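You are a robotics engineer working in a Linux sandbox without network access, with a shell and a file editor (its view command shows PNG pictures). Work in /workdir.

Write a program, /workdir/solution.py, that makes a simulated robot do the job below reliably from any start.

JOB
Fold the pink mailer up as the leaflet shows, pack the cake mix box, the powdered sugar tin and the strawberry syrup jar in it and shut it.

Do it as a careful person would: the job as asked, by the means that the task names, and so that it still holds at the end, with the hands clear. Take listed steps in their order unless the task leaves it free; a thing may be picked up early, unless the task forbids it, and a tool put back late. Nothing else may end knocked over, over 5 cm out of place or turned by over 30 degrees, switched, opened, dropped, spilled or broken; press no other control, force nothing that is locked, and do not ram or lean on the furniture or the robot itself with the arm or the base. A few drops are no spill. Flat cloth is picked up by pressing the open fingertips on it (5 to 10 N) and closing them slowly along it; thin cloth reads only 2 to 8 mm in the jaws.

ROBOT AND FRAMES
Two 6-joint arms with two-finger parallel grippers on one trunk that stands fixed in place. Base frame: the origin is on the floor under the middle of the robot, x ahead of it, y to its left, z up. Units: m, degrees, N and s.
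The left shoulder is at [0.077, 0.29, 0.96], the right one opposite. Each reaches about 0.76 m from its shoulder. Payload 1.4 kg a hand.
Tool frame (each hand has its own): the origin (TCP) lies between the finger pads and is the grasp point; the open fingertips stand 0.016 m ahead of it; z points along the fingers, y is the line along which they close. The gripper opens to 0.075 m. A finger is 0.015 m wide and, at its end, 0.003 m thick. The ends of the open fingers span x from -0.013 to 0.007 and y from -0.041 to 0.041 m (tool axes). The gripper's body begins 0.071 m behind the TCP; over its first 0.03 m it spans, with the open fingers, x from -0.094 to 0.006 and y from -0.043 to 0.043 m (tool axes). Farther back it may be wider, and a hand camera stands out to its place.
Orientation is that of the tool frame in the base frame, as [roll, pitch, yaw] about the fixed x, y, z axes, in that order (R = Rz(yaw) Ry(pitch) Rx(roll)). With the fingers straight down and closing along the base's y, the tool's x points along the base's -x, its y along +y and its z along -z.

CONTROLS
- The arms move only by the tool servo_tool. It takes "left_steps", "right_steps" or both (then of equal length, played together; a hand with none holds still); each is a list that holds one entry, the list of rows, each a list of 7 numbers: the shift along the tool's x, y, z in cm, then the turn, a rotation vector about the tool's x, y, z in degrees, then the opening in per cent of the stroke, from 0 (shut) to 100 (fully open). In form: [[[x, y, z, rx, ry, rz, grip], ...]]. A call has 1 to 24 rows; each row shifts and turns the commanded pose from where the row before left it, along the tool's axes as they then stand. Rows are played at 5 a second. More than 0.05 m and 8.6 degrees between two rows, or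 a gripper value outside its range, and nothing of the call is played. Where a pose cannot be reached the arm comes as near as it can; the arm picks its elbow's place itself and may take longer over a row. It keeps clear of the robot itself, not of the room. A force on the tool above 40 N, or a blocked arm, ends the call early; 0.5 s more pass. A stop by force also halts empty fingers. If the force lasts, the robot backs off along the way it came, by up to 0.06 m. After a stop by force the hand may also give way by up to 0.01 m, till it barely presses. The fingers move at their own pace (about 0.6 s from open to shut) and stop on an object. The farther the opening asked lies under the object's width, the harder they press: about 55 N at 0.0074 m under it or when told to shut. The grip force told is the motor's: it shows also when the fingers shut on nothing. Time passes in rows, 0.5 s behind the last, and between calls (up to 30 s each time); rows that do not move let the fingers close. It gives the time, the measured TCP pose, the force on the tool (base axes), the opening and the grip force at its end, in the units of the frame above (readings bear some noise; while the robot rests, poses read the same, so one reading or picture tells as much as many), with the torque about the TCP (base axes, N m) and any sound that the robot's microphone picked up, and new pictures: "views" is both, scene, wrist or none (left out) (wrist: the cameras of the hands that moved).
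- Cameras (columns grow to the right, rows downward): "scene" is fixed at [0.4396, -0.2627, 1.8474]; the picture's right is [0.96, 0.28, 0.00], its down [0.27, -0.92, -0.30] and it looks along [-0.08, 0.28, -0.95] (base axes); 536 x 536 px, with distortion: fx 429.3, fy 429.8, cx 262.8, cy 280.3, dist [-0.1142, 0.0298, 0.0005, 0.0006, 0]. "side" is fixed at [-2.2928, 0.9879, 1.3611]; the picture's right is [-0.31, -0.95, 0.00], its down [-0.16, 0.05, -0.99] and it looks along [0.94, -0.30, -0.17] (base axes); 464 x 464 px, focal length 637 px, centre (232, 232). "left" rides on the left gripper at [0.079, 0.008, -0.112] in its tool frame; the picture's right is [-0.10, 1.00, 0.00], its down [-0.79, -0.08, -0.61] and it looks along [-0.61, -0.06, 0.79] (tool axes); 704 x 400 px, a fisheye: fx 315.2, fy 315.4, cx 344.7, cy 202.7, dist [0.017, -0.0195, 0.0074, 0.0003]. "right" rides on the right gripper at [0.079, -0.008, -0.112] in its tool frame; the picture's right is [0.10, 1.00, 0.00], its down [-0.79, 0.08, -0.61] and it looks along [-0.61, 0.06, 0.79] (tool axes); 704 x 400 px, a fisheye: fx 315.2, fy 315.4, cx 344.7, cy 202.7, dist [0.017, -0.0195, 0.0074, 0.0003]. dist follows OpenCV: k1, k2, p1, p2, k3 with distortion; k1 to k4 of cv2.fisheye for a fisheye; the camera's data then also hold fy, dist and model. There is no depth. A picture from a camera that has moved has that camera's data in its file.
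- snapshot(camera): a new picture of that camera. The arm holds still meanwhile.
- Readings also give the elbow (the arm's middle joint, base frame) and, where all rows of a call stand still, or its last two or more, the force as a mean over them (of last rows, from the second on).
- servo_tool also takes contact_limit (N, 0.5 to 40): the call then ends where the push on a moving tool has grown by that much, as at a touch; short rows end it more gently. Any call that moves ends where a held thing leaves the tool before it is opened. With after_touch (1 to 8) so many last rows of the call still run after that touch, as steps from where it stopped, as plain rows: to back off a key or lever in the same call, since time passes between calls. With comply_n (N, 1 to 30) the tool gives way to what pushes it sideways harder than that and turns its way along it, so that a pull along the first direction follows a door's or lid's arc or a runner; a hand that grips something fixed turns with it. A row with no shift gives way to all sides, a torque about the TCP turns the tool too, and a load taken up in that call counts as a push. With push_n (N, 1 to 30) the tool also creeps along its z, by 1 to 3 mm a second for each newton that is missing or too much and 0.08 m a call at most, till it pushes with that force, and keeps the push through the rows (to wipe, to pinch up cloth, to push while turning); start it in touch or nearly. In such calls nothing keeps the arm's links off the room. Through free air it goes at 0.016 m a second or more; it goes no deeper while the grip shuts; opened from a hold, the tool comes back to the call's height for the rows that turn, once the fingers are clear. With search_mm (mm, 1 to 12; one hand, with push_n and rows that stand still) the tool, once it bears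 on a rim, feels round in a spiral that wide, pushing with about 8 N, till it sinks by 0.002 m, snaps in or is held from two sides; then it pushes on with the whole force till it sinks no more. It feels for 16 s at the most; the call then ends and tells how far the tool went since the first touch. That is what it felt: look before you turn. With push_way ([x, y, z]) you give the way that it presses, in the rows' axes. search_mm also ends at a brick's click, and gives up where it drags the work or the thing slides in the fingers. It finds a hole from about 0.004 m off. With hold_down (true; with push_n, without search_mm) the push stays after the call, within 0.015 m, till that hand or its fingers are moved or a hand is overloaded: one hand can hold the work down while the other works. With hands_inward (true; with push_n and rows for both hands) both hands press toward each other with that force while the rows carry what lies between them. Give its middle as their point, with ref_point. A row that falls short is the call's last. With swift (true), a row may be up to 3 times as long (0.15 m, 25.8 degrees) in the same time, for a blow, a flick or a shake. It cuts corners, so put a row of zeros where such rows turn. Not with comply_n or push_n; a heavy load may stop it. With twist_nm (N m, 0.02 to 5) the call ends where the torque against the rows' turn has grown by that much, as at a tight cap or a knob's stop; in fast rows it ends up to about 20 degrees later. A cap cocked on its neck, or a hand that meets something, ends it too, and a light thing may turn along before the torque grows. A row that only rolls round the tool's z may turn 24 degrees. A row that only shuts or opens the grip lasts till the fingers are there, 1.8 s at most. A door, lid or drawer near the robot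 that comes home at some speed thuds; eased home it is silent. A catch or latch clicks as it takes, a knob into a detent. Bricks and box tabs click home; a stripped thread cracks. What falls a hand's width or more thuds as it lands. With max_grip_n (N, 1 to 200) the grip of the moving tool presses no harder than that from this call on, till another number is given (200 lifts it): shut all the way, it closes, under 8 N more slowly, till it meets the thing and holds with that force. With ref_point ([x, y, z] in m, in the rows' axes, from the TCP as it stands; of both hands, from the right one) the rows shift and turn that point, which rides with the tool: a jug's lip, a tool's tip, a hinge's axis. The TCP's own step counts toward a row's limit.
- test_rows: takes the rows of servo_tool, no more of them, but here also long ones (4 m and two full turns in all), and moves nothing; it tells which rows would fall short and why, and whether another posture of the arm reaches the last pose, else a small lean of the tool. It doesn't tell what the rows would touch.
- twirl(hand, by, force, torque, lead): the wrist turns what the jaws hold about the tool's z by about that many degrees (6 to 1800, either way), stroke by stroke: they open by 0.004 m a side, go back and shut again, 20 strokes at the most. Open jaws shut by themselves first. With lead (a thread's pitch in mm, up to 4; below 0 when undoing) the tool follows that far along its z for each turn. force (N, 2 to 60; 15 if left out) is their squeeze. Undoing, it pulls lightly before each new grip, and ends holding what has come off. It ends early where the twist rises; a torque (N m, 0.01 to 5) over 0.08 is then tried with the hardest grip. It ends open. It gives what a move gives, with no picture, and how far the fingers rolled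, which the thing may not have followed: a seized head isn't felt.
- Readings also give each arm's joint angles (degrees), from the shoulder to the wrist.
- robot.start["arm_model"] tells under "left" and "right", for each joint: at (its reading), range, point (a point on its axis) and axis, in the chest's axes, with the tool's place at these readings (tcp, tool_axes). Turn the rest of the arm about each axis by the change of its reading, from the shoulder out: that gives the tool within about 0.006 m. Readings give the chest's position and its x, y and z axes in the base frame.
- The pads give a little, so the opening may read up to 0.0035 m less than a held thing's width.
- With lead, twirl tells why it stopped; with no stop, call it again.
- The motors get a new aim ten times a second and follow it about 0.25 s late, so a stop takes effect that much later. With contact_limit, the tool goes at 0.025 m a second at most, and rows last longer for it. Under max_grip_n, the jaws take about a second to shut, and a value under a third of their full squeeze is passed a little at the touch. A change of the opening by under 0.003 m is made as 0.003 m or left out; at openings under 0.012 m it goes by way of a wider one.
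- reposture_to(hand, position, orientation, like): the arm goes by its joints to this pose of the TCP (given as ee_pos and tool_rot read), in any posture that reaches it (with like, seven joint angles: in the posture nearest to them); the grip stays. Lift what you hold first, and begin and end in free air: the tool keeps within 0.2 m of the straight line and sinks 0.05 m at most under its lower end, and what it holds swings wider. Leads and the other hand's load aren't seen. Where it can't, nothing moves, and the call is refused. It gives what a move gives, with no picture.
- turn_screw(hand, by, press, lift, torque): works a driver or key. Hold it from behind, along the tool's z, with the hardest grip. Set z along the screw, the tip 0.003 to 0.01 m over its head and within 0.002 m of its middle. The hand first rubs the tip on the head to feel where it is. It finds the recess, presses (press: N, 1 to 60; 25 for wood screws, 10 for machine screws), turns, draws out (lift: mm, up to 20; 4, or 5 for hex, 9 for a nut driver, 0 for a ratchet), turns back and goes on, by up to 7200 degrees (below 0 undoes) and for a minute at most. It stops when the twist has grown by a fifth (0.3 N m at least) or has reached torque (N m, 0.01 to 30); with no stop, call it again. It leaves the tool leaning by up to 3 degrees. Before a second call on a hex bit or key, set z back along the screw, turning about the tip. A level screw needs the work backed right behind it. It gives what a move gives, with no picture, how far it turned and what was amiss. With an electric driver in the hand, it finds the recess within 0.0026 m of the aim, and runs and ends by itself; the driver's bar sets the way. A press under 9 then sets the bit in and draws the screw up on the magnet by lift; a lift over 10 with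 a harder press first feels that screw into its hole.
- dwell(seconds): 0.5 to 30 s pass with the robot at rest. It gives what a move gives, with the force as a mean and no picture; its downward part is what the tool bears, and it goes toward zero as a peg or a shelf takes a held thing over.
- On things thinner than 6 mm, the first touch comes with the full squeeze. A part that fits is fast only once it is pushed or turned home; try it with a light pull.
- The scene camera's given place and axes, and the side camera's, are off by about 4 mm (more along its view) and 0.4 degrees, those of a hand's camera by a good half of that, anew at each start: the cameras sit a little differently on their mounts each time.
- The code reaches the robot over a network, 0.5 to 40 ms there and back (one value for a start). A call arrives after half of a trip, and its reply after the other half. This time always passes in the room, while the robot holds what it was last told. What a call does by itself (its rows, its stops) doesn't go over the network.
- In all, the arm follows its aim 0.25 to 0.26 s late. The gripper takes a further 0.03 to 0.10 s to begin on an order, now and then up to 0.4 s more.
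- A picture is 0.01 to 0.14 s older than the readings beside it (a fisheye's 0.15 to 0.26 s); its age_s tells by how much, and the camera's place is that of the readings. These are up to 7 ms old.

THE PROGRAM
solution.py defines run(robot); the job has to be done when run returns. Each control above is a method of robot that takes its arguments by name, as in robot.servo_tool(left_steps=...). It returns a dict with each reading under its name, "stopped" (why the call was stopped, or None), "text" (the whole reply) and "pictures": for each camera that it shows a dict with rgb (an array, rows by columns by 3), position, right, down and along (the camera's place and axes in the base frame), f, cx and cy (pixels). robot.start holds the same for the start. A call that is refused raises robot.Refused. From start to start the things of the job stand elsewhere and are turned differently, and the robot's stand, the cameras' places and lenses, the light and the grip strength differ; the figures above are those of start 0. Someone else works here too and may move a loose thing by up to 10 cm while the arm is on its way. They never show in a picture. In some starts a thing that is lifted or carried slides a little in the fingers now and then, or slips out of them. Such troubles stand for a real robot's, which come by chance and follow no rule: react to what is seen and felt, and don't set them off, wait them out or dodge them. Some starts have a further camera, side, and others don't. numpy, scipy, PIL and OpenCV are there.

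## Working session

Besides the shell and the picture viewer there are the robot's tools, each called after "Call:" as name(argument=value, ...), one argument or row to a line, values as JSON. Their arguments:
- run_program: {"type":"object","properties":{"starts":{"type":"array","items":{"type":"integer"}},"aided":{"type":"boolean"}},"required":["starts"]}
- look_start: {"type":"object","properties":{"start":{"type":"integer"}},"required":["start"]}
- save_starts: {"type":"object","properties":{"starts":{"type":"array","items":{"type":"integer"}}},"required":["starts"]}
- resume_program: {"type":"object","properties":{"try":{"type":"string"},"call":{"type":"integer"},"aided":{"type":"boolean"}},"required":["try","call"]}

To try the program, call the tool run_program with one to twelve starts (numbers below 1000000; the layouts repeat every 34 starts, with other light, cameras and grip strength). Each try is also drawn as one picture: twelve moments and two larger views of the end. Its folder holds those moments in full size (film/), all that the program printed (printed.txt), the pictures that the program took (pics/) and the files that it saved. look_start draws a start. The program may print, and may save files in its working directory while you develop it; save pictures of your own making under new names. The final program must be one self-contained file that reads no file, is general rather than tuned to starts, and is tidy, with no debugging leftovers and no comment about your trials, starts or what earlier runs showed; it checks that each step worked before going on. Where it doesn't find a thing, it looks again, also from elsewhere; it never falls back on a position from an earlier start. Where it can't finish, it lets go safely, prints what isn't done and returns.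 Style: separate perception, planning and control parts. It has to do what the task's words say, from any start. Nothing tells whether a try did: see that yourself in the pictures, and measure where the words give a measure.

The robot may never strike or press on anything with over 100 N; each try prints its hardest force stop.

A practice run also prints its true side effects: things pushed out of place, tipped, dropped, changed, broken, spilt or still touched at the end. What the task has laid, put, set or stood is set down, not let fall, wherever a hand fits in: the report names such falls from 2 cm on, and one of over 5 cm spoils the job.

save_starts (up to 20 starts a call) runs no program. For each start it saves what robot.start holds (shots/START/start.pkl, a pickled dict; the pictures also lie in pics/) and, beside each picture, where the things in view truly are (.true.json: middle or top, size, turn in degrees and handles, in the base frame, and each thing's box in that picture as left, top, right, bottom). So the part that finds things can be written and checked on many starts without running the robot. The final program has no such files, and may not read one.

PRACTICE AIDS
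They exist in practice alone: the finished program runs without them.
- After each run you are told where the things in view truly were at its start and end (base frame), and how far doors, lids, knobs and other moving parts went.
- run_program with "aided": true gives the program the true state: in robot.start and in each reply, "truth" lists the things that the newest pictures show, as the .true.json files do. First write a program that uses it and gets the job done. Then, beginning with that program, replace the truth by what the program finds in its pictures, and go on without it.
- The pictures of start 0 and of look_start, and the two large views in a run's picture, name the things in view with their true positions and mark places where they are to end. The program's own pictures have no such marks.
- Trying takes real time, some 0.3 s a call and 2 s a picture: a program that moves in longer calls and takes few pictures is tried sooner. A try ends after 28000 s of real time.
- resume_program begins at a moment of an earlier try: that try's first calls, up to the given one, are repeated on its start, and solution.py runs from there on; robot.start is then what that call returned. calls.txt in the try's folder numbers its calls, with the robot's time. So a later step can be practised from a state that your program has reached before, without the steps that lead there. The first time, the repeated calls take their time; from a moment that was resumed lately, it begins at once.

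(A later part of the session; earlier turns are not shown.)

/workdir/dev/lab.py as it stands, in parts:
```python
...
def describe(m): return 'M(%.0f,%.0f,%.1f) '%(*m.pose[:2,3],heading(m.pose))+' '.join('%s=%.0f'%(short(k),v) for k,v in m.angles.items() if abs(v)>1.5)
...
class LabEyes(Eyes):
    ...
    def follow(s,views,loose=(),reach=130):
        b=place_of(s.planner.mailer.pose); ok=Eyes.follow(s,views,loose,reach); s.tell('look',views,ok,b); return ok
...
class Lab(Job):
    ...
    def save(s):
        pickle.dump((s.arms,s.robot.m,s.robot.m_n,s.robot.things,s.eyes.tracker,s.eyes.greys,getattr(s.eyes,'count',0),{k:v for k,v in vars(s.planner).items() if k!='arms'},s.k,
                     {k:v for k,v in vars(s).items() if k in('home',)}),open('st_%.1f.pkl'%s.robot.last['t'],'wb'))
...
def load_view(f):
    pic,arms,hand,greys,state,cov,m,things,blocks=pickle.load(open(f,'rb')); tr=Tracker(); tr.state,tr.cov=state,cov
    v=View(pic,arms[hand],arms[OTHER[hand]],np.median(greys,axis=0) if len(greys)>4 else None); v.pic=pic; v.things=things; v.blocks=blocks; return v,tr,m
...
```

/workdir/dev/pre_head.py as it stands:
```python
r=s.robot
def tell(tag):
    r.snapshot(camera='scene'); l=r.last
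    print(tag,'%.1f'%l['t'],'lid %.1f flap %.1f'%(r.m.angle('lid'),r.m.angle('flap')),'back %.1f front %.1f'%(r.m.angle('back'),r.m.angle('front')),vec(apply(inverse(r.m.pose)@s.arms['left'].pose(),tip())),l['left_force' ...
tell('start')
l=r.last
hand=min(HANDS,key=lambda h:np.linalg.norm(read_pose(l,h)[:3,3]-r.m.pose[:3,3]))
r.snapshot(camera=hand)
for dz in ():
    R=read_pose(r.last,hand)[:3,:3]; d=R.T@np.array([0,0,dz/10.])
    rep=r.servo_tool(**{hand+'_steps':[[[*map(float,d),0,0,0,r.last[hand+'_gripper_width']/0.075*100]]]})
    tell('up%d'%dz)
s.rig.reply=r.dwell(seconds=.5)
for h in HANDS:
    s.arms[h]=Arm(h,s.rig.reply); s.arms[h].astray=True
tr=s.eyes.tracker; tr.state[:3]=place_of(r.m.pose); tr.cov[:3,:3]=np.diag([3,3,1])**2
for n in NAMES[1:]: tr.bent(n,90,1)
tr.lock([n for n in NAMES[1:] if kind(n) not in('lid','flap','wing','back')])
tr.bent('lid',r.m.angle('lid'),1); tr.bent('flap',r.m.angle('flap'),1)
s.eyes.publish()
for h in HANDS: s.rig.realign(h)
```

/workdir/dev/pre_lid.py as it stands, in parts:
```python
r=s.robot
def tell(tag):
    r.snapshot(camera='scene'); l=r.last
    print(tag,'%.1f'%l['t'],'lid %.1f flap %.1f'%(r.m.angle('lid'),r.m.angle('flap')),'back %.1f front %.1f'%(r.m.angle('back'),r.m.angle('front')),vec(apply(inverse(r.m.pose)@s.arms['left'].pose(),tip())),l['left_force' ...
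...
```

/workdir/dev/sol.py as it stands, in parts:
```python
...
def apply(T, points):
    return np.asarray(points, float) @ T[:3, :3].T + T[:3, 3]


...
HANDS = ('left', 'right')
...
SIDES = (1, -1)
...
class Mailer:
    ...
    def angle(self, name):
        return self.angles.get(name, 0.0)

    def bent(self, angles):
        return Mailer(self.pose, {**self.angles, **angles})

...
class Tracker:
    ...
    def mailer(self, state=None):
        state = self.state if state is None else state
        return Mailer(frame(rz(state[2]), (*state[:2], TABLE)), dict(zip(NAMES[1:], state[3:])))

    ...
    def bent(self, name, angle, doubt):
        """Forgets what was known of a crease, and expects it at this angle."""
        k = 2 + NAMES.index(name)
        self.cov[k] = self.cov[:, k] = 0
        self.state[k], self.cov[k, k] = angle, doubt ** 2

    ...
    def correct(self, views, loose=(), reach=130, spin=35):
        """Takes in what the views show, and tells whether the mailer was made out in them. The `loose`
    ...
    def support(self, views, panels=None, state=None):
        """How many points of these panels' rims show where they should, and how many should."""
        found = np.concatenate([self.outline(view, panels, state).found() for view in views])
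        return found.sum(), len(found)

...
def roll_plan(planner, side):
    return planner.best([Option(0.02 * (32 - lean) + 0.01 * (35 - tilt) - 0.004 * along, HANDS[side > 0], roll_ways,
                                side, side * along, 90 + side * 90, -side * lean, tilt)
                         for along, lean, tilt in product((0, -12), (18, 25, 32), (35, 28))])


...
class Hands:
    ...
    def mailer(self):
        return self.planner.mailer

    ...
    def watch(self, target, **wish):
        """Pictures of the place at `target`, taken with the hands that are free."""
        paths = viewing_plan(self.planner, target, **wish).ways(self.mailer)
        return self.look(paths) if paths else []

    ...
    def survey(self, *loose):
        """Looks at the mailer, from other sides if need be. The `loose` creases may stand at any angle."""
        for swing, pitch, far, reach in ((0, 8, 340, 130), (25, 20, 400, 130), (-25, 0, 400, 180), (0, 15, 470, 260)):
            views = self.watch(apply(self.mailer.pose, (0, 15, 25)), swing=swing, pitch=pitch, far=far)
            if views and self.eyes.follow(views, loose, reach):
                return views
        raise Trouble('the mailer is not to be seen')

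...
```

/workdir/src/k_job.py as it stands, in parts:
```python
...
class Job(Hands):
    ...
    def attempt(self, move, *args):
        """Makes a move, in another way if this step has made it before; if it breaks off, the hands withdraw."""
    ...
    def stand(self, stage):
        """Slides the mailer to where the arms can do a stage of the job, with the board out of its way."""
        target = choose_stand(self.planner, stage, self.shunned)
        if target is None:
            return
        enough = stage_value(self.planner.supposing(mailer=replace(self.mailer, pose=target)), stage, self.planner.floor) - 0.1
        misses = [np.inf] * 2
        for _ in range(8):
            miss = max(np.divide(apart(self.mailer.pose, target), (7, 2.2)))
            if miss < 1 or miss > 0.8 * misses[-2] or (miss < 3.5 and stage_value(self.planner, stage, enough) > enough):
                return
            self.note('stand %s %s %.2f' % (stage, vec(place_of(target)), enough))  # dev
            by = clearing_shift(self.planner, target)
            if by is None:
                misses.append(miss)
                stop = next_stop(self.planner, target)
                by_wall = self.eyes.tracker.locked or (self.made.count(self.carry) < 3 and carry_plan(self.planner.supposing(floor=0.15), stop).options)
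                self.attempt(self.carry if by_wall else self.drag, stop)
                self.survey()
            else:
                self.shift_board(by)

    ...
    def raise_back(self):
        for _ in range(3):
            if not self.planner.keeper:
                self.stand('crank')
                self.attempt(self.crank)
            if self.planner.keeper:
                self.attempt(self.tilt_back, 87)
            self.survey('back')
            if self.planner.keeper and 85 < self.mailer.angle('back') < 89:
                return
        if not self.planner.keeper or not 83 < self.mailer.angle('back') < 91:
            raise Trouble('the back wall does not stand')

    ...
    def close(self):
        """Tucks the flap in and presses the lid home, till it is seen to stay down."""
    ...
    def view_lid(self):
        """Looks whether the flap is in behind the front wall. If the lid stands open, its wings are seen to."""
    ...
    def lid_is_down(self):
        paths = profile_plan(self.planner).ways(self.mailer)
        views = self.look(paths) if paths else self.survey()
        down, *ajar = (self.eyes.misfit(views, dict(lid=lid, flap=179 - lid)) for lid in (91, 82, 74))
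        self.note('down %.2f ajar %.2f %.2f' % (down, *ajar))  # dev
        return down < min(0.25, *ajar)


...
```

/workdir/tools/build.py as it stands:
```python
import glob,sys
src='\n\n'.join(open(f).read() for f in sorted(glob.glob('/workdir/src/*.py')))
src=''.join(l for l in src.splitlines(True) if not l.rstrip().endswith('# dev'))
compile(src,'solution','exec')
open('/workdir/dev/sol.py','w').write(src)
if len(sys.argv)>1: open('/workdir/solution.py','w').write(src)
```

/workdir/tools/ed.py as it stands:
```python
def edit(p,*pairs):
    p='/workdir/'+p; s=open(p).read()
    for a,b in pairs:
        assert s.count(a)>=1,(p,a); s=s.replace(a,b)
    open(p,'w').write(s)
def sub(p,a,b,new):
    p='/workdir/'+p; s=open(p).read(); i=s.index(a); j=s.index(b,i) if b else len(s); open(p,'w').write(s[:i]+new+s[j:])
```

```bash
cd /workdir; cat src/f0_planning.py
```

```text
# ---------------------------------------------------------------------------------------------
# Planning: poses, clearance, routes
# ---------------------------------------------------------------------------------------------

@dataclass
class Way:
    """A waypoint of one hand."""
    pose: np.ndarray
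    width: float = 0
    force: np.ndarray = field(default_factory=lambda: np.zeros(3))     # pressed on the world, base axes
    at: np.ndarray = field(default_factory=tip)                        # where it acts, tool frame
    angles: dict = field(default_factory=dict)                         # creases as they then stand
    touch: tuple = ()                                                  # panels that the fingers may meet
    room: float = 12                                                   # the clearance that is ample here
    shy: float = 0                                                     # how much more is kept to the open lid
    carry: np.ndarray = field(default_factory=lambda: np.eye(4))       # how the mailer has then been moved

    def moved(self, F, x=0, y=0, z=0):
        """The same waypoint, shifted along the axes of frame F and without force."""
        return replace(self, pose=shift(*F[:3, :3] @ (x, y, z)) @ self.pose, force=np.zeros(3))

    def pressing(self, F, force, at=None):
        return replace(self, force=F[:3, :3] @ np.array(force, float), at=self.at if at is None else at)


def blend_ways(a, b, t):
    return replace(b, pose=blend(a.pose, b.pose, t), width=a.width + (b.width - a.width) * t,
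                   force=a.force + (b.force - a.force) * t, at=a.at + (b.at - a.at) * t)


def way(F, point, camera, lean=(0, 0), width=0, finger=0, **more):
    """Fingers down at a point of frame F. The camera lies toward the heading `camera`, and the hand's
    top leans by `lean` toward x and y. `finger` picks the tip that is placed: 1, -1, or 0 for the middle."""
    at = tip(finger * width / 2)
    R = turn((-lean[1], lean[0], 0)) @ rz(camera + 180) @ DOWN
    return Way(F @ frame(R, np.array(point) - R @ at), width, at=at, **more)


class Stance:
    """An arm at a waypoint, with what is needed to measure its clearance."""

    def __init__(self, arm, w):
        (q, self.room), self.mount = arm.joints(w.pose), MOUNT[arm.hand]
        self.pose, self.width, self.load, self.spare = w.pose, w.width, arm.load, max(w.room - 12, 0) / 2
        self.true = balls(links(arm.hand, q + arm.offsets), w.width) + arm.base_error
        if w.force.any():
            q = q + arm.torques(q, w) / STIFFNESS
            self.room = min(self.room, room_of(q) + 2)
        self.read = balls(links(arm.hand, q), w.width)

    def ease(self):
        """Room to the joint limits and to the robot's body: 1 is ample, 0 is none."""
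        return min(self.room / 7, self.body_room())

    def body_room(self):
        """Room to the trunk's plate and to the arm's own foot."""
        over = np.concatenate([self.read, self.true])[:, ::2] - (160, 868)
        plate = np.where(over.max(1) > 0, np.hypot(*np.maximum(over, 0).T), over.max(1)) - np.tile(RADII, 2)
        foot = np.linalg.norm((self.read - self.mount).clip((-np.inf, -np.inf, 20)) - (0, 0, 20), axis=1) - RADII
        return min((plate.min() + 4) / 14, (foot[:HAND_BALLS + 5].min() - 55) / 20)

    def clearance(self, mailer, blocks=(), touch=(), wanted=12, shy=0):
        """Room to the table, the mailer and the blocks, in parts of what is wanted. An upright lid counts as `shy` mm thicker."""
        hand = hand_points(self.width)
        points = np.vstack([apply(self.pose, np.vstack([hand, self.load])), self.true[HAND_BALLS:]])
        radii = np.r_[np.zeros(len(hand) + len(self.load)), RADII[HAND_BALLS:]]
        frames = np.array(list(mailer.frames().values()) + [b.pose for b in blocks])
        edges = np.concatenate([EDGES] + [[b.edges] for b in blocks])
        middle, half = np.array([(CARD / 2, 0)] * len(EDGES) + [(b.size[2] / 2,) * 2 for b in blocks]).T[:, :, None]
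        local = (points - frames[:, None, :3, 3]) @ frames[:, :3, :3]
        beside = (local[..., :2] @ edges[..., :2].transpose(0, 2, 1) + edges[:, None, :, 2]).max(-1)
        gaps = np.hypot(beside.clip(0), (np.abs(local[..., 2] - middle) - half).clip(0)) - radii
        gaps[LID_PANELS] -= shy * (mailer.angle('back') > 45)
        height = points[:, 2] - radii - TABLE - CARD
        if touch:
            fingers = np.arange(len(points)) < (len(hand) if 'palm' in touch else 2 * len(FINGER))
            flat = (frames[:, 2, 2] > 0.99) & (np.abs(frames[:, 2, 3] - TABLE) < 10)
            met = [i for i, name in enumerate(NAMES + [b.name for b in blocks]) if name in touch or (flat[i] and name in PANELS)]
            gaps[np.ix_(met, fingers)] = np.inf
            height[fingers] += np.where(hand[fingers[:len(hand)], 2] > -20, np.inf, 4)
        return min(gaps.min() - 3, height.min()) / wanted


def arms_gap(one, other):
    """Room between stances of the two arms, as the controller reckons it and as it truly is."""
    least = np.inf
    for side in ('read', 'true'):
        a, b = (np.vstack([getattr(s, side) for s in stances]) for stances in (one, other))
        least = min(least, (cdist(a, b) - np.tile(RADII, len(one))[:, None] - np.tile(RADII, len(other))).min())
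    return (least + 3 - one[0].spare - other[0].spare) / 15


PARKED = {hand: way(np.eye(4), (250, 400 * s, 980), 180 + 20 * s) for hand, s in zip(HANDS, SIDES)}


class Option:
    """One way of making a move: its cost, the hand, and how its waypoints follow from the mailer."""

    whim = 0.0      # how much chance adds to the costs, so that a move that has failed is made in another way
    random = np.random.default_rng(0)

    def __init__(self, cost, hand, make, *args):
        self.cost, self.hand, self.make, self.args = cost + Option.whim * Option.random.random(), hand, make, args

    def ways(self, mailer):
        return self.make(mailer, *self.args)


@dataclass
class Plan:
    """The options that were chosen, one a hand. Its value is the room that they leave, less their cost."""
    value: float
    options: tuple = ()

    def ways(self, mailer):
        return {option.hand: option.ways(mailer) for option in self.options}


class Planner:
    """Rates and chooses ways for the arms among the mailer and the blocks."""

    def __init__(self, arms):
        self.arms = arms
        self.mailer = None
        self.blocks = []
        self.table = None       # lines round the part of the table that things were seen to stand on
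        self.keeper = None      # the hand that keeps hold of the mailer
        self.floor = -0.6       # the least value of a plan

    def block(self, name):
        for block in self.blocks:
            if block.name == name:
                return block
        raise Trouble(f'the {name} was not found')

    def supposing(self, **changes):
        planner = copy(self)
        vars(planner).update(changes)
        return planner

    def rate(self, hand, ways, beat=-np.inf):
        """The least room along the waypoints (1 at most), and their stances. Gives up below `beat`."""
        stances, worst = [], 1.0
        for w in ways:
            stances.append(Stance(self.arms[hand], w))
            worst = min(worst, stances[-1].ease())
            if worst <= beat:
                return worst, stances
        for w, stance in zip(ways, stances):
            mailer = Mailer(w.carry @ self.mailer.pose, {**self.mailer.angles, **w.angles})
            worst = min(worst, stance.clearance(mailer, self.blocks, w.touch, w.room, w.shy))
            if worst <= beat:
                break
        return worst, stances

    def best(self, options, beside=(), floor=None, rated=None):
        """The plan of the best option. `beside` are stances of the other arm; `rated` keeps ratings from call to call."""
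        plan = Plan(self.floor if floor is None else floor)
        if self.keeper and not beside:
            beside = [Stance(self.arms[self.keeper], self.arms[self.keeper].goal)]
        for option in sorted(options, key=lambda o: o.cost):
            if 1 - option.cost <= plan.value:
                break
            if option.hand == self.keeper:
                continue
            if rated is None:
                room, stances = self.rate(option.hand, option.ways(self.mailer), plan.value + option.cost)
            else:
                if option not in rated:
                    rated[option] = self.rate(option.hand, option.ways(self.mailer), plan.value + option.cost)
                room, stances = rated[option]
            if beside and room - option.cost > plan.value:
                room = min(room, arms_gap(stances, beside))
            if room - option.cost > plan.value:
                plan = Plan(room - option.cost, (option,))
        return plan

    def best_pair(self, workers, helpers):
        """The plan of the best of the workers' options together with one of the helpers' for the other hand."""
        ranked, rated, plan = [], {}, Plan(self.floor)
        for option in workers:
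            room, stances = self.rate(option.hand, option.ways(self.mailer), self.floor + option.cost)
            ranked.append((room - option.cost, option, stances))
        for own, option, stances in sorted(ranked, key=lambda r: -r[0]):
            if own <= plan.value:
                break
            helps = self.best([o for o in helpers if o.hand != option.hand], stances, plan.value, rated)
            if helps.options:
                plan = Plan(min(own, helps.value), (option, *helps.options))
        return plan

    def route(self, goals, attempt=0):
        """Waypoints that take the hands in `goals` there through free air: hand -> list, of equal lengths; or None."""
        rng = np.random.default_rng(attempt)
        for extra, wanted in ((0, 20), (4, 14)) if attempt == 0 else ((4, 25), (4, 14), (6, 10), (10, 6)):
            nodes = {hand: self._stops(hand, goals.get(hand), extra, rng) for hand in HANDS}
            legs = {}
            path = self._search(nodes, lambda a, b: self._free(nodes, legs, a, b, wanted))
            if path:
                return {hand: [w for a, b in zip(path, path[1:]) for w in legs[hand, a[k], b[k]][0]]
                        for k, hand in enumerate(HANDS) if hand in goals}
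        return None

    def _stops(self, hand, goal, extra, rng):
        """Joint angles and widths of the start, the goal and places to pass by."""
        arm = self.arms[hand]
        ends = [arm.goal] + ([goal] if goal else [])
        passes = []
        if goal:
            for end in ends:
                passes += [end.moved(np.eye(4), z=60), end.moved(end.pose, z=-60), end.moved(end.pose, z=-50).moved(np.eye(4), z=110)]
                folded = np.r_[arm.joints(end.pose)[0][0], arm.joints(PARKED[hand].pose)[0][1:]]
                passes.append(Way(arm.pose_at(folded), end.width))
            passes.append(replace(PARKED[hand], width=goal.width))
            for k in range(extra):
                near = blend(ends[k % 2].pose, PARKED[hand].pose, rng.uniform(0, 0.7))
                passes.append(Way(shift(*rng.normal((0, 0, 50), 50)) @ near, ends[k % 2].width))
        stops = [(*arm.joints(w.pose), w.width) for w in ends + passes]
        return [(q, width) for k, (q, room, width) in enumerate(stops) if k < len(ends) or room > 3]

    @staticmethod
    def _search(nodes, free):
        """Shortest path over pairs of stops; legs are tested only when they are about to be used."""
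        Q = [np.array([q for q, _ in nodes[hand]]) for hand in HANDS]
        cost = [np.abs((q[:, None] - q) * (1, 1, 1, .6, .6, .4)).max(-1) for q in Q]
        pairs = list(product(*(range(len(q)) for q in Q)))
        goal = tuple(min(1, len(q) - 1) for q in Q)

        def length(a, b):
            parts = [cost[k][a[k], b[k]] for k in (0, 1)]
            return max(parts) + 0.3 * min(parts) + 0.05

        queue, seen = [(0, 0, [(0, 0)])], set()
        while queue:
            _, gone, path = heappop(queue)
            if path[-1] in seen or (len(path) > 1 and not free(*path[-2:])):
                continue
            if path[-1] == goal:
                return path
            seen.add(path[-1])
            for pair in pairs:
                if pair not in seen:
                    far = gone + length(path[-1], pair)
                    heappush(queue, (far + length(pair, goal), far, path + [pair]))
        return None

    def _free(self, nodes, legs, a, b, wanted, count=12):
        for k, hand in enumerate(HANDS):
            if (hand, a[k], b[k]) not in legs:
                arm, (qa, wa), (qb, wb) = self.arms[hand], nodes[hand][a[k]], nodes[hand][b[k]]
                ways = [Way(arm.pose_at(qa + (qb - qa) * t), wa + (wb - wa) * t) for t in np.linspace(0, 1, count + 1)]
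                stances = [Stance(arm, w) for w in ways]
                ends = a[k] == 0, b[k] == 1
                ok = a[k] == b[k] or (self._keeps([2 * s.ease() for s in stances], *ends) and self._clear(arm, ways, ends, wanted))
                legs[hand, a[k], b[k]] = ways[1:], stances, ok
        (_, left, left_ok), (_, right, right_ok) = (legs[hand, a[k], b[k]] for k, hand in enumerate(HANDS))
        gaps = [arms_gap([one], [other]) * 15 / wanted for one, other in zip(left, right)] if left_ok and right_ok else None
        return bool(gaps) and self._keeps(gaps, a == (0, 0), all(k == min(1, len(nodes[hand]) - 1) for k, hand in zip(b, HANDS)))

    def _clear(self, arm, ways, ends, wanted):
        """Whether an arm keeps off the things on a leg, which is tried at short intervals."""
        length = sum(apart(a.pose, b.pose) @ np.array([1, 2]) for a, b in zip(ways, ways[1:]))
        parts = np.linspace(0, 1, 2 + int(length / 450))[1:]
        ways = ways[:1] + [blend_ways(a, b, t) for a, b in zip(ways, ways[1:]) for t in parts]
        rooms = [Stance(arm, w).clearance(self.mailer, self.blocks, (), wanted, 0.6 * wanted) for w in ways]
        return self._keeps(rooms, *ends, max(1.5, length / 110))

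    @staticmethod
    def _keeps(rooms, from_start, to_goal, gain=1.5):
        """Whether a leg keeps its room. At the route's ends it may have as little as they have; it has to `gain` so much over its length."""
        needed = np.ones(len(rooms))
        fade = np.linspace(0, gain, len(rooms))
        if from_start:
            needed = np.minimum(needed, rooms[0] - 0.1 + fade)
        if to_goal:
            needed = np.minimum(needed, rooms[-1] - 0.1 + fade[::-1])
        return bool((np.array(rooms) >= needed).all())
```

```bash
cd /workdir; cat > /tmp/e2.py <<'EOF'
from ed import *
edit('src/k_job.py',
("""        for _ in range(3):
            if not self.planner.keeper:
                self.stand('crank')
                self.attempt(self.crank)
            if self.planner.keeper:
                self.attempt(self.tilt_back, 87)
            self.survey('back')
            if self.planner.keeper and 85 < self.mailer.angle('back') < 89:
                return
""","""        \"\"\"Raises the back wall and keeps hold of its ear. The box is moved if the other hand has no room for its side.\"\"\"
        for _ in range(4):
            if not self.planner.keeper:
                self.stand('crank')
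                self.attempt(self.crank)
            if self.planner.keeper:
                self.attempt(self.tilt_back, 87)
            self.survey('back')
            if self.planner.keeper and 80 < self.mailer.angle('back') and self.made.count(self.tilt_back) < 3:
                if roll_plan(self.planner, SIDES[HANDS.index(self.planner.keeper)]).value < 0.1:
                    self.stand('box')
            if self.planner.keeper and 85 < self.mailer.angle('back') < 89:
                return
"""),
("""by_wall = self.eyes.tracker.locked or (self.made""","""by_wall = self.planner.keeper or self.eyes.tracker.locked or (
                    self.made"""))
EOF
PYTHONPATH=tools python3 /tmp/e2.py; python3 tools/build.py; tools/exp "'096_start287',587,stop=11,probe=1"; ls runs/096_start287/st_5[89]* runs/096_start287/st_6[01]*; grep -n "^58[5-9]\|^59[0-8]" runs/096_start287/calls.txt | cut -c1-120
```

```text
runs/096_start287/st_607.1.pkl
runs/096_start287/st_610.4.pkl
runs/096_start287/st_614.1.pkl
585:585 605.9 s snapshot
586:586 606.0 s test_rows
587:587 607.1 s servo_tool
588:588 607.1 s snapshot
589:589 607.1 s test_rows
590:590 608.8 s servo_tool
591:591 608.8 s test_rows
592:592 610.4 s servo_tool
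593:593 610.4 s snapshot
594:594 610.9 s test_rows
595:595 612.0 s servo_tool
596:596 612.2 s test_rows
597:597 614.1 s servo_tool
598:598 614.1 s snapshotls: cannot access 'runs/096_start287/st_5[89]*': No such file or directory
```

Call:
resume_program(
  try="096_start287",
  call=587,
  aided=true,
)

```text
start 287: the program ran to its end; ended at 784 s after 197 calls; force stops 0; side effects: none; picture: runs/103_start287/film.png
truly, at the start (base frame, m): pink mailer middle [0.286, -0.096, 0.741], turned -125.0 degrees; cake mix box middle [0.467, -0.642, 0.766], turned -139.0 degrees; pink mailer inside top [0.29, -0.098, 0.743], turned -125.0 degrees; powdered sugar tin middle [0.424, -0.562, 0.766], turned -154.0 degrees; strawberry syrup jar middle [0.349, -0.515, 0.773], turned -142.0 degrees; pink mailer front wall middle [0.202, -0.037, 0.741], turned to 0.0 degrees (shut 90.0, open 0.0); pink mailer left front ear middle [0.28, 0.073, 0.741], turned to -0.0 degrees (shut 90.0, open 0.0); pink mailer left outer wall middle [0.369, 0.023, 0.741], turned to 0.0 degrees (shut 90.0, open 0.0); pink mailer left wall top middle [0.392, 0.056, 0.741], turned to 0.0 degrees (shut 90.0, open 0.0); pink mailer back wall middle [0.371, -0.155, 0.741], turned to -0.0 degrees (shut 90.0, open 0.0); pink mailer left back ear middle [0.447, -0.043, 0.741], turned to 0.0 degrees (shut 90.0, open 0.0); pink mailer left inner wall middle [0.414, 0.088, 0.741], turned to 0.0 degrees (shut 90.0, open 0.0); pink mailer right front ear middle [0.126, -0.148, 0.741], turned to -0.0 degrees (shut 90.0, open 0.0); pink mailer right outer wall middle [0.203, -0.215, 0.741], turned to 0.0 degrees (shut 90.0, open 0.0); pink mailer right back ear middle [0.293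, -0.265, 0.741], turned to 0.0 degrees (shut 90.0, open 0.0); pink mailer right wall top middle [0.181, -0.247, 0.741], turned to 0.0 degrees (shut 90.0, open 0.0)
truly, at the end (base frame, m): pink mailer middle [0.395, -0.09, 0.741], turned -90.0 degrees; cake mix box middle [0.467, -0.643, 0.766], turned -139.0 degrees; pink mailer inside top [0.399, -0.09, 0.743], turned -90.0 degrees; powdered sugar tin middle [0.423, -0.563, 0.766], turned -154.0 degrees; strawberry syrup jar middle [0.349, -0.516, 0.773], turned -142.0 degrees; pink mailer left wall top middle [0.395, 0.016, 0.815], turned to 82.3 degrees (shut 90.0, open 0.0); pink mailer right wall top middle [0.395, -0.195, 0.815], turned to 88.8 degrees (shut 90.0, open 0.0); pink mailer right front ear middle [0.358, -0.195, 0.777], turned to 89.6 degrees (shut 90.0, open 0.0); pink mailer left lid wing middle [0.469, 0.035, 0.88], turned to 0.5 degrees (shut 90.0, open 0.0); pink mailer left front ear middle [0.358, 0.016, 0.777], turned to 89.6 degrees (shut 90.0, open 0.0); pink mailer front wall middle [0.328, -0.089, 0.778], turned to 88.9 degrees (shut 90.0, open 0.0); pink mailer left inner wall middle [0.395, 0.012, 0.779], turned to 97.1 degrees (shut 90.0, open 0.0); pink mailer left outer wall middle [0.395, 0.019, 0.778], turned to 89.7 degrees (shut 90.0, open 0.0); pink mailer right inner wall middle [0.395, -0.191, 0.779], turned to 90.7 degrees (shut 90.0, open 0.0); pink mailer right outer wall middle [0.395, -0.198, 0.778], turned to 89.6 degrees (shut 90.0, open 0.0); pink mailer left back ear middle [0.432, 0.016, 0.777], turned to 89.6 degrees (shut 90.0, open 0.0)
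truly, parts that move: pink mailer front wall turns from 90 (shut) to 0 (open) degrees: 0 at the start, 0 to 153.1 on the way, 88.9 at the end; pink mailer left front ear turns from 90 (shut) to 0 (open) degrees: -0 at the start, -47.6 to 172 on the way, 89.6 at the end; pink mailer left outer wall turns from 90 (shut) to 0 (open) degrees: 0 at the start, 0 to 90.4 on the way, 89.7 at the end; pink mailer left wall top turns from 90 (shut) to 0 (open) degrees: 0 at the start, -0.2 to 99.1 on the way, 82.3 at the end; pink mailer back wall turns from 90 (shut) to 0 (open) degrees: -0 at the start, -0 to 87.6 on the way, 87.6 at the end; pink mailer left back ear turns from 90 (shut) to 0 (open) degrees: 0 at the start, 0 to 169.5 on the way, 89.6 at the end; pink mailer left inner wall turns from 90 (shut) to 0 (open) degrees: 0 at the start, 0 to 109.5 on the way, 97.1 at the end; pink mailer right front ear turns from 90 (shut) to 0 (open) degrees: -0 at the start, -47.6 to 170.2 on the way, 89.6 at the end
```

```bash
cd /workdir; grep -v " x(" runs/103_start287/log.txt | cut -c1-150; cat > dev/pre_lid.py < dev/pre_head.py; cat >> dev/pre_lid.py <<'EOF'
s.eyes.follow(s.watch(apply(s.mailer.pose,(0,0,70))))
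s.k=16
print('down?',s.lid_is_down())
s.view_lid()
s.close()
tell('end')
r.dwell(seconds=10); tell('later')
raise SystemExit
EOF
tools/exp "pre='exec(open(\"/workdir/dev/pre_lid.py\").read(),dict(globals(),s=s))'"
```

```text
resume 607.1 /st_607.1.pkl step 8
== 8 raise_back() t=607 call 587 cpu 0
 -587   090  c(-43,-12,7) d(-16,0,0) li+3 r.baea-6 l.wi-3 | M(363,-90,-85) fr=86 ba=82 li=-4 r.frea=90 r.baea=73 r.in=12 l.frea=92 l.baea=90 l.in=18
  stand box (380,-95,-92) 0.10 
 -591   091  r.baea-6 l.wi-3 | M(396,-93,-92)
 -596   092  d(-12,-6,0) r.baea-6 r.ou-3 l.wi-3 | ba=86
646 s: done with raising the back wall, tilt_back, carry, tilt_back
== 9 lock_side() t=646 call 601 cpu 56
 -601  rollL 0.71 (-264,0,4) cam-79 lean(-35,-32)
   093  r.baea-6 | 
     closed  L e(3,4,9) F(-1,-1,3) w15.2 g25 R e(1,1,-2) F(1,-3,9) w2.3 g53 | M(397,-97,-92) l.ri=73 l.in=100
     pressed  L e(4,-4,-6) F(8,0,21) w14.4 g0 | l.frea=90 l.ri=69 l.in=109 89.9/69.4/268.7
    692.2 serv heard: click, click
     pressed  L e(4,-5,-7) F(8,1,22) w14.8 g0 | l.ri=82 l.in=98 89.7/82.2/270.0
696 s: done with rolling a side in, roll
== 10 lock_side() t=696 call 668 cpu 57
 -668   094  d(-16,-4,0) | fr=88 r.frea=90
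  stand box (380,-95,-90) 0.30 
 -682   095  | M(396,-89,-90)
 -687  back_earR 0.56 (145,34,46) cam-94 lean(12,-34)
   096  d(-12,-3,-1) | 
     bent  R e(-8,8,5) F(2,-1,0) w0.0 g40 | r.baea=113
   097  d(-17,-5,0) | r.baea=84
 -698  rollR 0.53 (270,0,4) cam-101 lean(35,-32)
!! 761.6 row 8 (right hand): the held thing left the tool
     closed  R e(-5,5,4) F(-1,1,1) w13.3 g1 L e(-4,-3,-2) F(-3,-2,8) w8.7 g54 | r.ri=69 r.in=109
    769.1 serv heard: click, click
     pressed  R e(-3,-6,-7) F(-8,1,18) w14.4 g0 | r.ri=90 r.in=91 89.6/89.5/270.0
REALIGN left True (3,1)
REALIGN right True (2,0)
   099  | M(395,-90,-90)
784 s: done with rolling a side in, take_over, carry, back_ear, roll
== 11 pack() t=784 call 780 cpu 70
END t=784 M(395,-90,-90.1) fr=89 l.frea=90 l.ou=90 l.ri=82 ba=88 l.baea=90 l.in=97 r.frea=90 r.ou=90 r.baea=90 r.ri=89 li=-4 r.in=91
```

Call:
resume_program(
  try="097_start301",
  call=894,
  aided=true,
)

```text
start 301: the program ran to its end; ended at 1001 s after 51 calls; force stops 0; side effects: none; picture: runs/104_start301/film.png
truly, at the start (base frame, m): pink mailer middle [0.373, -0.021, 0.741], turned -95.0 degrees; cake mix box middle [0.547, -0.507, 0.766], turned -116.0 degrees; pink mailer inside top [0.377, -0.021, 0.743], turned -95.0 degrees; powdered sugar tin middle [0.475, -0.45, 0.766], turned -131.0 degrees; strawberry syrup jar middle [0.388, -0.436, 0.773], turned -119.0 degrees; pink mailer front wall middle [0.271, -0.012, 0.741], turned to 0.0 degrees (shut 90.0, open 0.0); pink mailer right front ear middle [0.261, -0.147, 0.741], turned to -0.0 degrees (shut 90.0, open 0.0); pink mailer left front ear middle [0.283, 0.122, 0.741], turned to -0.0 degrees (shut 90.0, open 0.0); pink mailer right outer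 wall middle [0.361, -0.166, 0.741], turned to 0.0 degrees (shut 90.0, open 0.0); pink mailer right wall top middle [0.358, -0.205, 0.741], turned to 0.0 degrees (shut 90.0, open 0.0); pink mailer left outer wall middle [0.385, 0.123, 0.741], turned to 0.0 degrees (shut 90.0, open 0.0); pink mailer back wall middle [0.476, -0.03, 0.741], turned to -0.0 degrees (shut 90.0, open 0.0); pink mailer right inner wall middle [0.355, -0.244, 0.741], turned to 0.0 degrees (shut 90.0, open 0.0); pink mailer left wall top middle [0.389, 0.163, 0.741], turned to 0.0 degrees (shut 90.0, open 0.0); pink mailer right back ear middle [0.463, -0.164, 0.741], turned to 0.0 degrees (shut 90.0, open 0.0); pink mailer left back ear middle [0.486, 0.105, 0.741], turned to 0.0 degrees (shut 90.0, open 0.0)
truly, at the end (base frame, m): pink mailer left wall top middle [0.385, 0.186, 0.814], turned to 93.6 degrees (shut 90.0, open 0.0); pink mailer left outer wall middle [0.385, 0.189, 0.778], turned to 89.6 degrees (shut 90.0, open 0.0); pink mailer left lid wing middle [0.386, 0.177, 0.785], turned to 90.7 degrees (shut 90.0, open 0.0); pink mailer left inner wall middle [0.385, 0.182, 0.778], turned to 85.8 degrees (shut 90.0, open 0.0); pink mailer lid middle [0.385, 0.081, 0.812], turned to 91.1 degrees (shut 90.0, open 0.0); pink mailer front wall middle [0.318, 0.081, 0.778], turned to 89.4 degrees (shut 90.0, open 0.0); pink mailer tuck flap middle [0.321, 0.081, 0.777], turned to 88.6 degrees (shut 90.0, open 0.0); pink mailer back wall middle [0.451, 0.081, 0.778], turned to 90.9 degrees (shut 90.0, open 0.0); pink mailer right wall top middle [0.385, -0.024, 0.815], turned to 77.9 degrees (shut 90.0, open 0.0); pink mailer right lid wing middle [0.386, -0.016, 0.785], turned to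 89.8 degrees (shut 90.0, open 0.0); pink mailer right inner wall middle [0.385, -0.021, 0.78], turned to 101.4 degrees (shut 90.0, open 0.0); pink mailer right outer wall middle [0.385, -0.028, 0.778], turned to 89.7 degrees (shut 90.0, open 0.0); small goods board middle [0.472, -0.466, 0.746], turned -119.0 degrees; dish towel middle [0.581, 0.548, 0.769], its own corners [[0.681, 0.472, 0.741], [0.543, 0.546, 0.741], [0.429, 0.534, 0.747], [0.68, 0.54, 0.786]], 16% lying open
truly, parts that move: pink mailer front wall turns from 90 (shut) to 0 (open) degrees: 0 at the start, 0 to 89.4 on the way, 89.4 at the end; pink mailer right front ear turns from 90 (shut) to 0 (open) degrees: -0 at the start, -0 to 89.6 on the way, 89.6 at the end; pink mailer left front ear turns from 90 (shut) to 0 (open) degrees: -0 at the start, -0 to 89.6 on the way, 89.6 at the end; pink mailer right outer wall turns from 90 (shut) to 0 (open) degrees: 0 at the start, 0 to 89.7 on the way, 89.7 at the end; pink mailer right wall top turns from 90 (shut) to 0 (open) degrees: 0 at the start, 0 to 77.9 on the way, 77.9 at the end; pink mailer left outer wall turns from 90 (shut) to 0 (open) degrees: 0 at the start, 0 to 89.6 on the way, 89.6 at the end; pink mailer back wall turns from 90 (shut) to 0 (open) degrees: -0 at the start, -0 to 91 on the way, 90.9 at the end; pink mailer right inner wall turns from 90 (shut) to 0 (open) degrees: 0 at the start, 0 to 101.4 on the way, 101.4 at the end
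```

```bash
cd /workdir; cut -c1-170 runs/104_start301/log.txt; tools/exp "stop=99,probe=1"
```

```text
start 927.2 lid 81.4 flap 97.1 back 90.9 front 89.4 (-4,-101,197) [0.3, 1.2, -1.8]
REALIGN left True (0,0)
REALIGN right True (0,0)
   001  d(0,0,0) r.baea+90 l.baea+90 | M(385,81,-90) fr=89 ba=91 li=81 fl=97 r.frea=90 r.ou=90 r.ri=78 r.in=101 r.wi=90 l.frea=90 l.ou=90 l.ri=94 l.in=86 l.wi=91
  down 0.14 ajar 0.03 0.14 
down? False
   004  li+38 fl-23 r.baea+90 l.baea+90 | 
 -14  homeL 1.00 (0,-38,84) cam-125 lean(0,0)
   006  li+9 fl-7 r.baea+90 l.baea+90 | 
     home  L e(-1,-1,0) F(0,0,20) w0.0 g41 | li=91 fl=88
     off  L e(-2,-1,-2) F(0,0,-1) w0.0 g41 | 
     home  L e(0,1,0) F(-2,-1,19) w0.0 g40 | 
     off  L e(-1,0,-1) F(0,0,-1) w0.0 g41 | 
  down 0.00 ajar 0.10 0.24 
end 989.4 lid 91.1 flap 88.6 back 90.9 front 89.4 (-172,-29,157) [1.8, -0.7, 0.3]
later 1000.7 lid 91.1 flap 88.6 back 90.9 front 89.4 (-172,-29,157) [0.8, 0.4, 1.2]
END t=1001 M(385,81,-90.0) fl=89 li=91 fr=89 l.ri=94 l.wi=91 l.frea=90 r.ri=78 l.in=86 l.ou=90 r.in=101 r.ou=90 ba=91 r.frea=90 r.wi=90
```

```bash
cd /workdir; sed -n '/^class Tracker/,/^def marks_of/p' src/d_perception.py; ls runs/104_start301/
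```

```text
class Tracker:
    """Keeps the mailer's place, its creases' angles and the errors of both arms in one estimate with a
    covariance, and corrects it by the edges that the hands' cameras show."""

    ERRORS = {hand: slice(len(NAMES) + 2 + 15 * k, len(NAMES) + 17 + 15 * k) for k, hand in enumerate(HANDS)}
    NUDGE = np.r_[.1, .1, .02, [.1] * (len(NAMES) - 1), ARM_DOUBT / 200, ARM_DOUBT / 200]

    def __init__(self):
        self.state = np.r_[350, 0, -90, np.zeros(len(NAMES) + 29)]
        self.cov = np.diag(np.r_[20, 20, 4, [.3] * (len(NAMES) - 1), ARM_DOUBT, ARM_DOUBT] ** 2)
        self.random = np.random.default_rng(0)
        self.locked = set()     # creases that can no longer move

    def mailer(self, state=None):
        state = self.state if state is None else state
        return Mailer(frame(rz(state[2]), (*state[:2], TABLE)), dict(zip(NAMES[1:], state[3:])))

    def camera(self, view, state=None):
        return view.camera((self.state if state is None else state)[self.ERRORS[view.arm.hand]])

    def outline(self, view, panels=None, state=None):
        return Outline(view, self.mailer(state), self.camera(view, state), panels)

    def shaken(self, shift_by, turn_by, bend_by=0.0, pose=None):
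        """Allows for the mailer having been pushed, to about `pose` if that is given."""
        if pose is not None:
            self.state[:3] = *pose[:2, 3], heading(pose)
        doubt = np.r_[shift_by, shift_by, turn_by, [bend_by * (name not in self.locked) for name in NAMES[1:]]]
        self.cov[np.diag_indices(len(doubt))] += doubt ** 2

    def bent(self, name, angle, doubt):
        """Forgets what was known of a crease, and expects it at this angle."""
        k = 2 + NAMES.index(name)
        self.cov[k] = self.cov[:, k] = 0
        self.state[k], self.cov[k, k] = angle, doubt ** 2

    def lock(self, names):
        """These creases stand square for good."""
        for name in names:
            self.bent(name, 90, 0.3)
            self.locked.add(name)

    def anchor(self):
        """Ties the room's frame to the left arm's foot, so that it cannot drift from under what was found in it."""
        k = np.array([0, 6, 7])
        ties = self.ERRORS['left'].start + k
        self.cov -= self.cov[:, ties] @ np.linalg.solve(self.cov[np.ix_(ties, ties)] + np.diag(ARM_DRIFT[k] ** 2), self.cov[ties])

    def fit(self, views, guess, prior, cov):
        """The state and covariance that the views lead to from a prior, searched from `guess`."""
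        state, information = guess.copy(), 0
        for widest, tries, reach in ((1, 8, 50), (0.5, 3, 25), (0.15, 0, 10), (0.03, 0, 6)):
            outlines = [o for o in (self.outline(view, None, state) for view in views) if len(o.at)]
            if not outlines:
                break
            nudged = [(s, self.mailer(s)) for s in state + np.diag(self.NUDGE)]
            slopes = np.hstack([[((o.pixels(mailer, self.camera(o.view, s)) - o.at) * o.normal).sum(1) for s, mailer in nudged]
                                for o in outlines]).T / self.NUDGE
            offsets, strengths = map(np.vstack, zip(*[o.candidates(reach) for o in outlines]))
            noise = np.hypot(0.7, 0.5 / np.concatenate([o.pixel for o in outlines]))
            starts = [(0 * state, widest), (0 * state, widest / 3)]
            starts += [(widest * change, widest / 2) for change in self.random.multivariate_normal(0 * state, cov, tries)]
            change, information = match_edges(slopes, offsets, strengths, noise, cov, prior - state, starts)
            state += change
        cov = np.linalg.inv(np.linalg.inv(cov) + information)
        return state, (cov + cov.T) / 2

    def correct(self, views, loose=(), reach=130, spin=35):
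        """Takes in what the views show, and tells whether the mailer was made out in them. The `loose`
        creases may stand at any angle; if need be, the mailer is sought up to `reach` and `spin` away."""
        for view in views:
            k = np.arange(len(self.cov))[self.ERRORS[view.arm.hand]]
            self.cov[k, k] += ARM_DRIFT ** 2
        results = []
        for attempt in range(7):
            prior, cov = self.state.copy(), self.cov.copy()
            guess = self.random.multivariate_normal(prior, cov * (attempt > 0))
            if attempt % 2:
                guess = prior = self.search(views[attempt // 2:][:1] or views, reach, spin)
                cov[:3, :3] += np.diag([25, 25, 6]) ** 2
            state, after = self.fit(views, guess, prior, cov)
            for name in [*loose, *self.doubtful(views, state)]:
                k, angle = 2 + NAMES.index(name), self.scan(views, name, state)
                found, due = self.support(views, family(name), np.r_[state[:k], angle, state[k + 1:]])
                if abs(angle - state[k]) > 5 and (name in loose or found > max(0.7 * due, self.support(views, family(name), state)[0] + 8)):
                    state[k] = prior[k] = angle
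                    cov[k, k] += 4 ** 2
                    state, after = self.fit(views, state, prior, cov)
            found, due = np.transpose([self.support([view], None, state) for view in views])
            found = found * (np.linalg.norm(state[:2] - self.state[:2]) < 1.4 * reach)
            results.append(((found - 0.55 * due).sum() - 10 * (attempt % 2), ((found + 8) / (due + 8)).min(), found.sum(), state, after))
            _, share, count, state, after = max(results, key=lambda r: r[0])
            if count > 40 and share > (0.85 if attempt < 2 else 0.75):
                break
        if count > 30 and share > 0.62:
            self.state, self.cov = state, after
            return True
        return False

    def support(self, views, panels=None, state=None):
        """How many points of these panels' rims show where they should, and how many should."""
        found = np.concatenate([self.outline(view, panels, state).found() for view in views])
        return found.sum(), len(found)

    def doubtful(self, views, state):
        """The creases whose panels do not show where they should, while most of the mailer does."""
        outlines = [self.outline(view, None, state) for view in views]
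        panel, found = np.concatenate([o.panel for o in outlines]), np.concatenate([o.found() for o in outlines])
        return [name for k, name in enumerate(NAMES) if k and name not in self.locked and (panel == k).sum() >= 10 and
                found[panel == k].mean() < 0.45 < found.mean()]

    def scan(self, views, name, state):
        """The angle of a crease at which most of its panels' edges show, all else being as in `state`.
        Edges that other panels account for tell nothing."""
        k, panels, angles = 2 + NAMES.index(name), family(name), np.arange(-80, 181, 3.)
        scores = -0.12 * np.minimum(np.abs(angles - self.state[k]), 25) - 0.02 * np.abs(angles - self.state[k])
        for view in views:
            frames, camera = np.array(list(self.mailer(state).frames().values())), self.camera(view, state)
            others = view.project(apply(inverse(camera), rim_points(frames)[~np.isin(RIM_PANEL, panels)]))
            for i, angle in enumerate(angles):
                outline = self.outline(view, panels, np.r_[state[:k], angle, state[k + 1:]])
                found = outline.found()
                scores[i] += 0.6 * (cdist(outline.at[found], others).min(1) > 6).sum() - 0.4 * (~found).sum()
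        return angles[np.argmax(scores)]

    def search(self, views, reach, spin):
        """The state in which the mailer best covers what is pink, up to `reach` and `spin` from where it was."""
        mailer = self.mailer()
        frames = np.array(list(mailer.frames().values()))
        grid = np.array(list(product(range(-300, 301, 24), range(-180, 381, 24), [0])), float)
        card = np.vstack([apply(F, grid[outside(grid, lines) < -4]) for F, lines in zip(frames, EDGES)])
        table = apply(mailer.pose, grid)
        table = table[cdist(table, card).min(1) < 60]
        marks = []
        for view in views:
            bare = np.isinf(cast(frames, self.camera(view)[:3, 3], table).min(0))
            signs = np.r_[np.ones(len(card)), -np.ones(bare.sum()) * 0.7]
            marks.append((apply(inverse(mailer.pose), np.vstack([card, table[bare]])), signs,
                          cv2.blur((2 * view.pink - 1) * view.free, (7, 7))))

        def scores(places):
            total = 0
            for view, (points, signs, image) in zip(views, marks):
                total = total + read_map(image, view.project(carried(inverse(self.camera(view)) @ poses_of(places, TABLE), points))) @ signs
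            return total

        places = self.state[:3] + self.random.uniform(-1, 1, (int(8 * reach + 25 * spin), 3)) * (reach, reach, spin)
        return np.r_[climb(scores, places, np.outer((25, 15, 8, 4), (1, 1, 0.3)), self.random), self.state[3:]]


# ---------------------------------------------------------------------------------------------
# Perception: the goods, their board and the leaflet
# ---------------------------------------------------------------------------------------------

def marks_of(block):
calls.txt
film
film.png
log.txt
pics
printed.txt
solution.py
st_940.8.pkl
v_001l.pkl
v_002r.pkl
v_003l.pkl
v_004l.pkl
v_005r.pkl
v_006l.pkl
v_007l.pkl
```

```bash
cd /workdir; cat > /tmp/t1.py <<'EOF'
import sys; sys.path.insert(0,'/workdir/dev')
from lab import *
a,tr,m=load_view('runs/104_start301/v_004l.pkl'); b,tr,m=load_view('runs/104_start301/v_005r.pkl')
views=[a,b]
print(describe(m)); print(describe(tr.mailer()))
for lid,flap in LID_STATES:
    t=deepcopy(tr); t.bent('lid',lid,8); t.bent('flap',flap,8); ok=t.correct(views); f,d=t.support(views)
    print(lid,flap,ok,f,d,f-.55*d,'%.0f %.0f'%(t.mailer().angle('lid'),t.mailer().angle('flap')))
Image.fromarray(np.vstack([a.pic['rgb'],b.pic['rgb']])).save('/tmp/a.png')
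EOF
python3 /tmp/t1.py
```

```text
M(385,81,-90.0) fl=97 li=81 fr=89 l.ri=94 l.wi=91 l.frea=90 r.ri=78 l.in=86 l.ou=90 r.in=101 r.ou=90 ba=91 r.frea=90 r.wi=90
M(386,81,-89.5) fr=90 ba=91 li=82 fl=97 r.frea=90 r.baea=90 r.ou=90 r.ri=90 r.in=90 r.wi=90 l.frea=90 l.baea=90 l.ou=90 l.ri=90 l.in=90 l.wi=90
90 90 True 439 457 187.64999999999998 90 90
57 70 True 313 369 110.04999999999998 52 70
33 60 True 463 485 196.25 124 57
3 35 True 307 358 110.1 3 35
3 70 True 439 458 187.09999999999997 121 64
```

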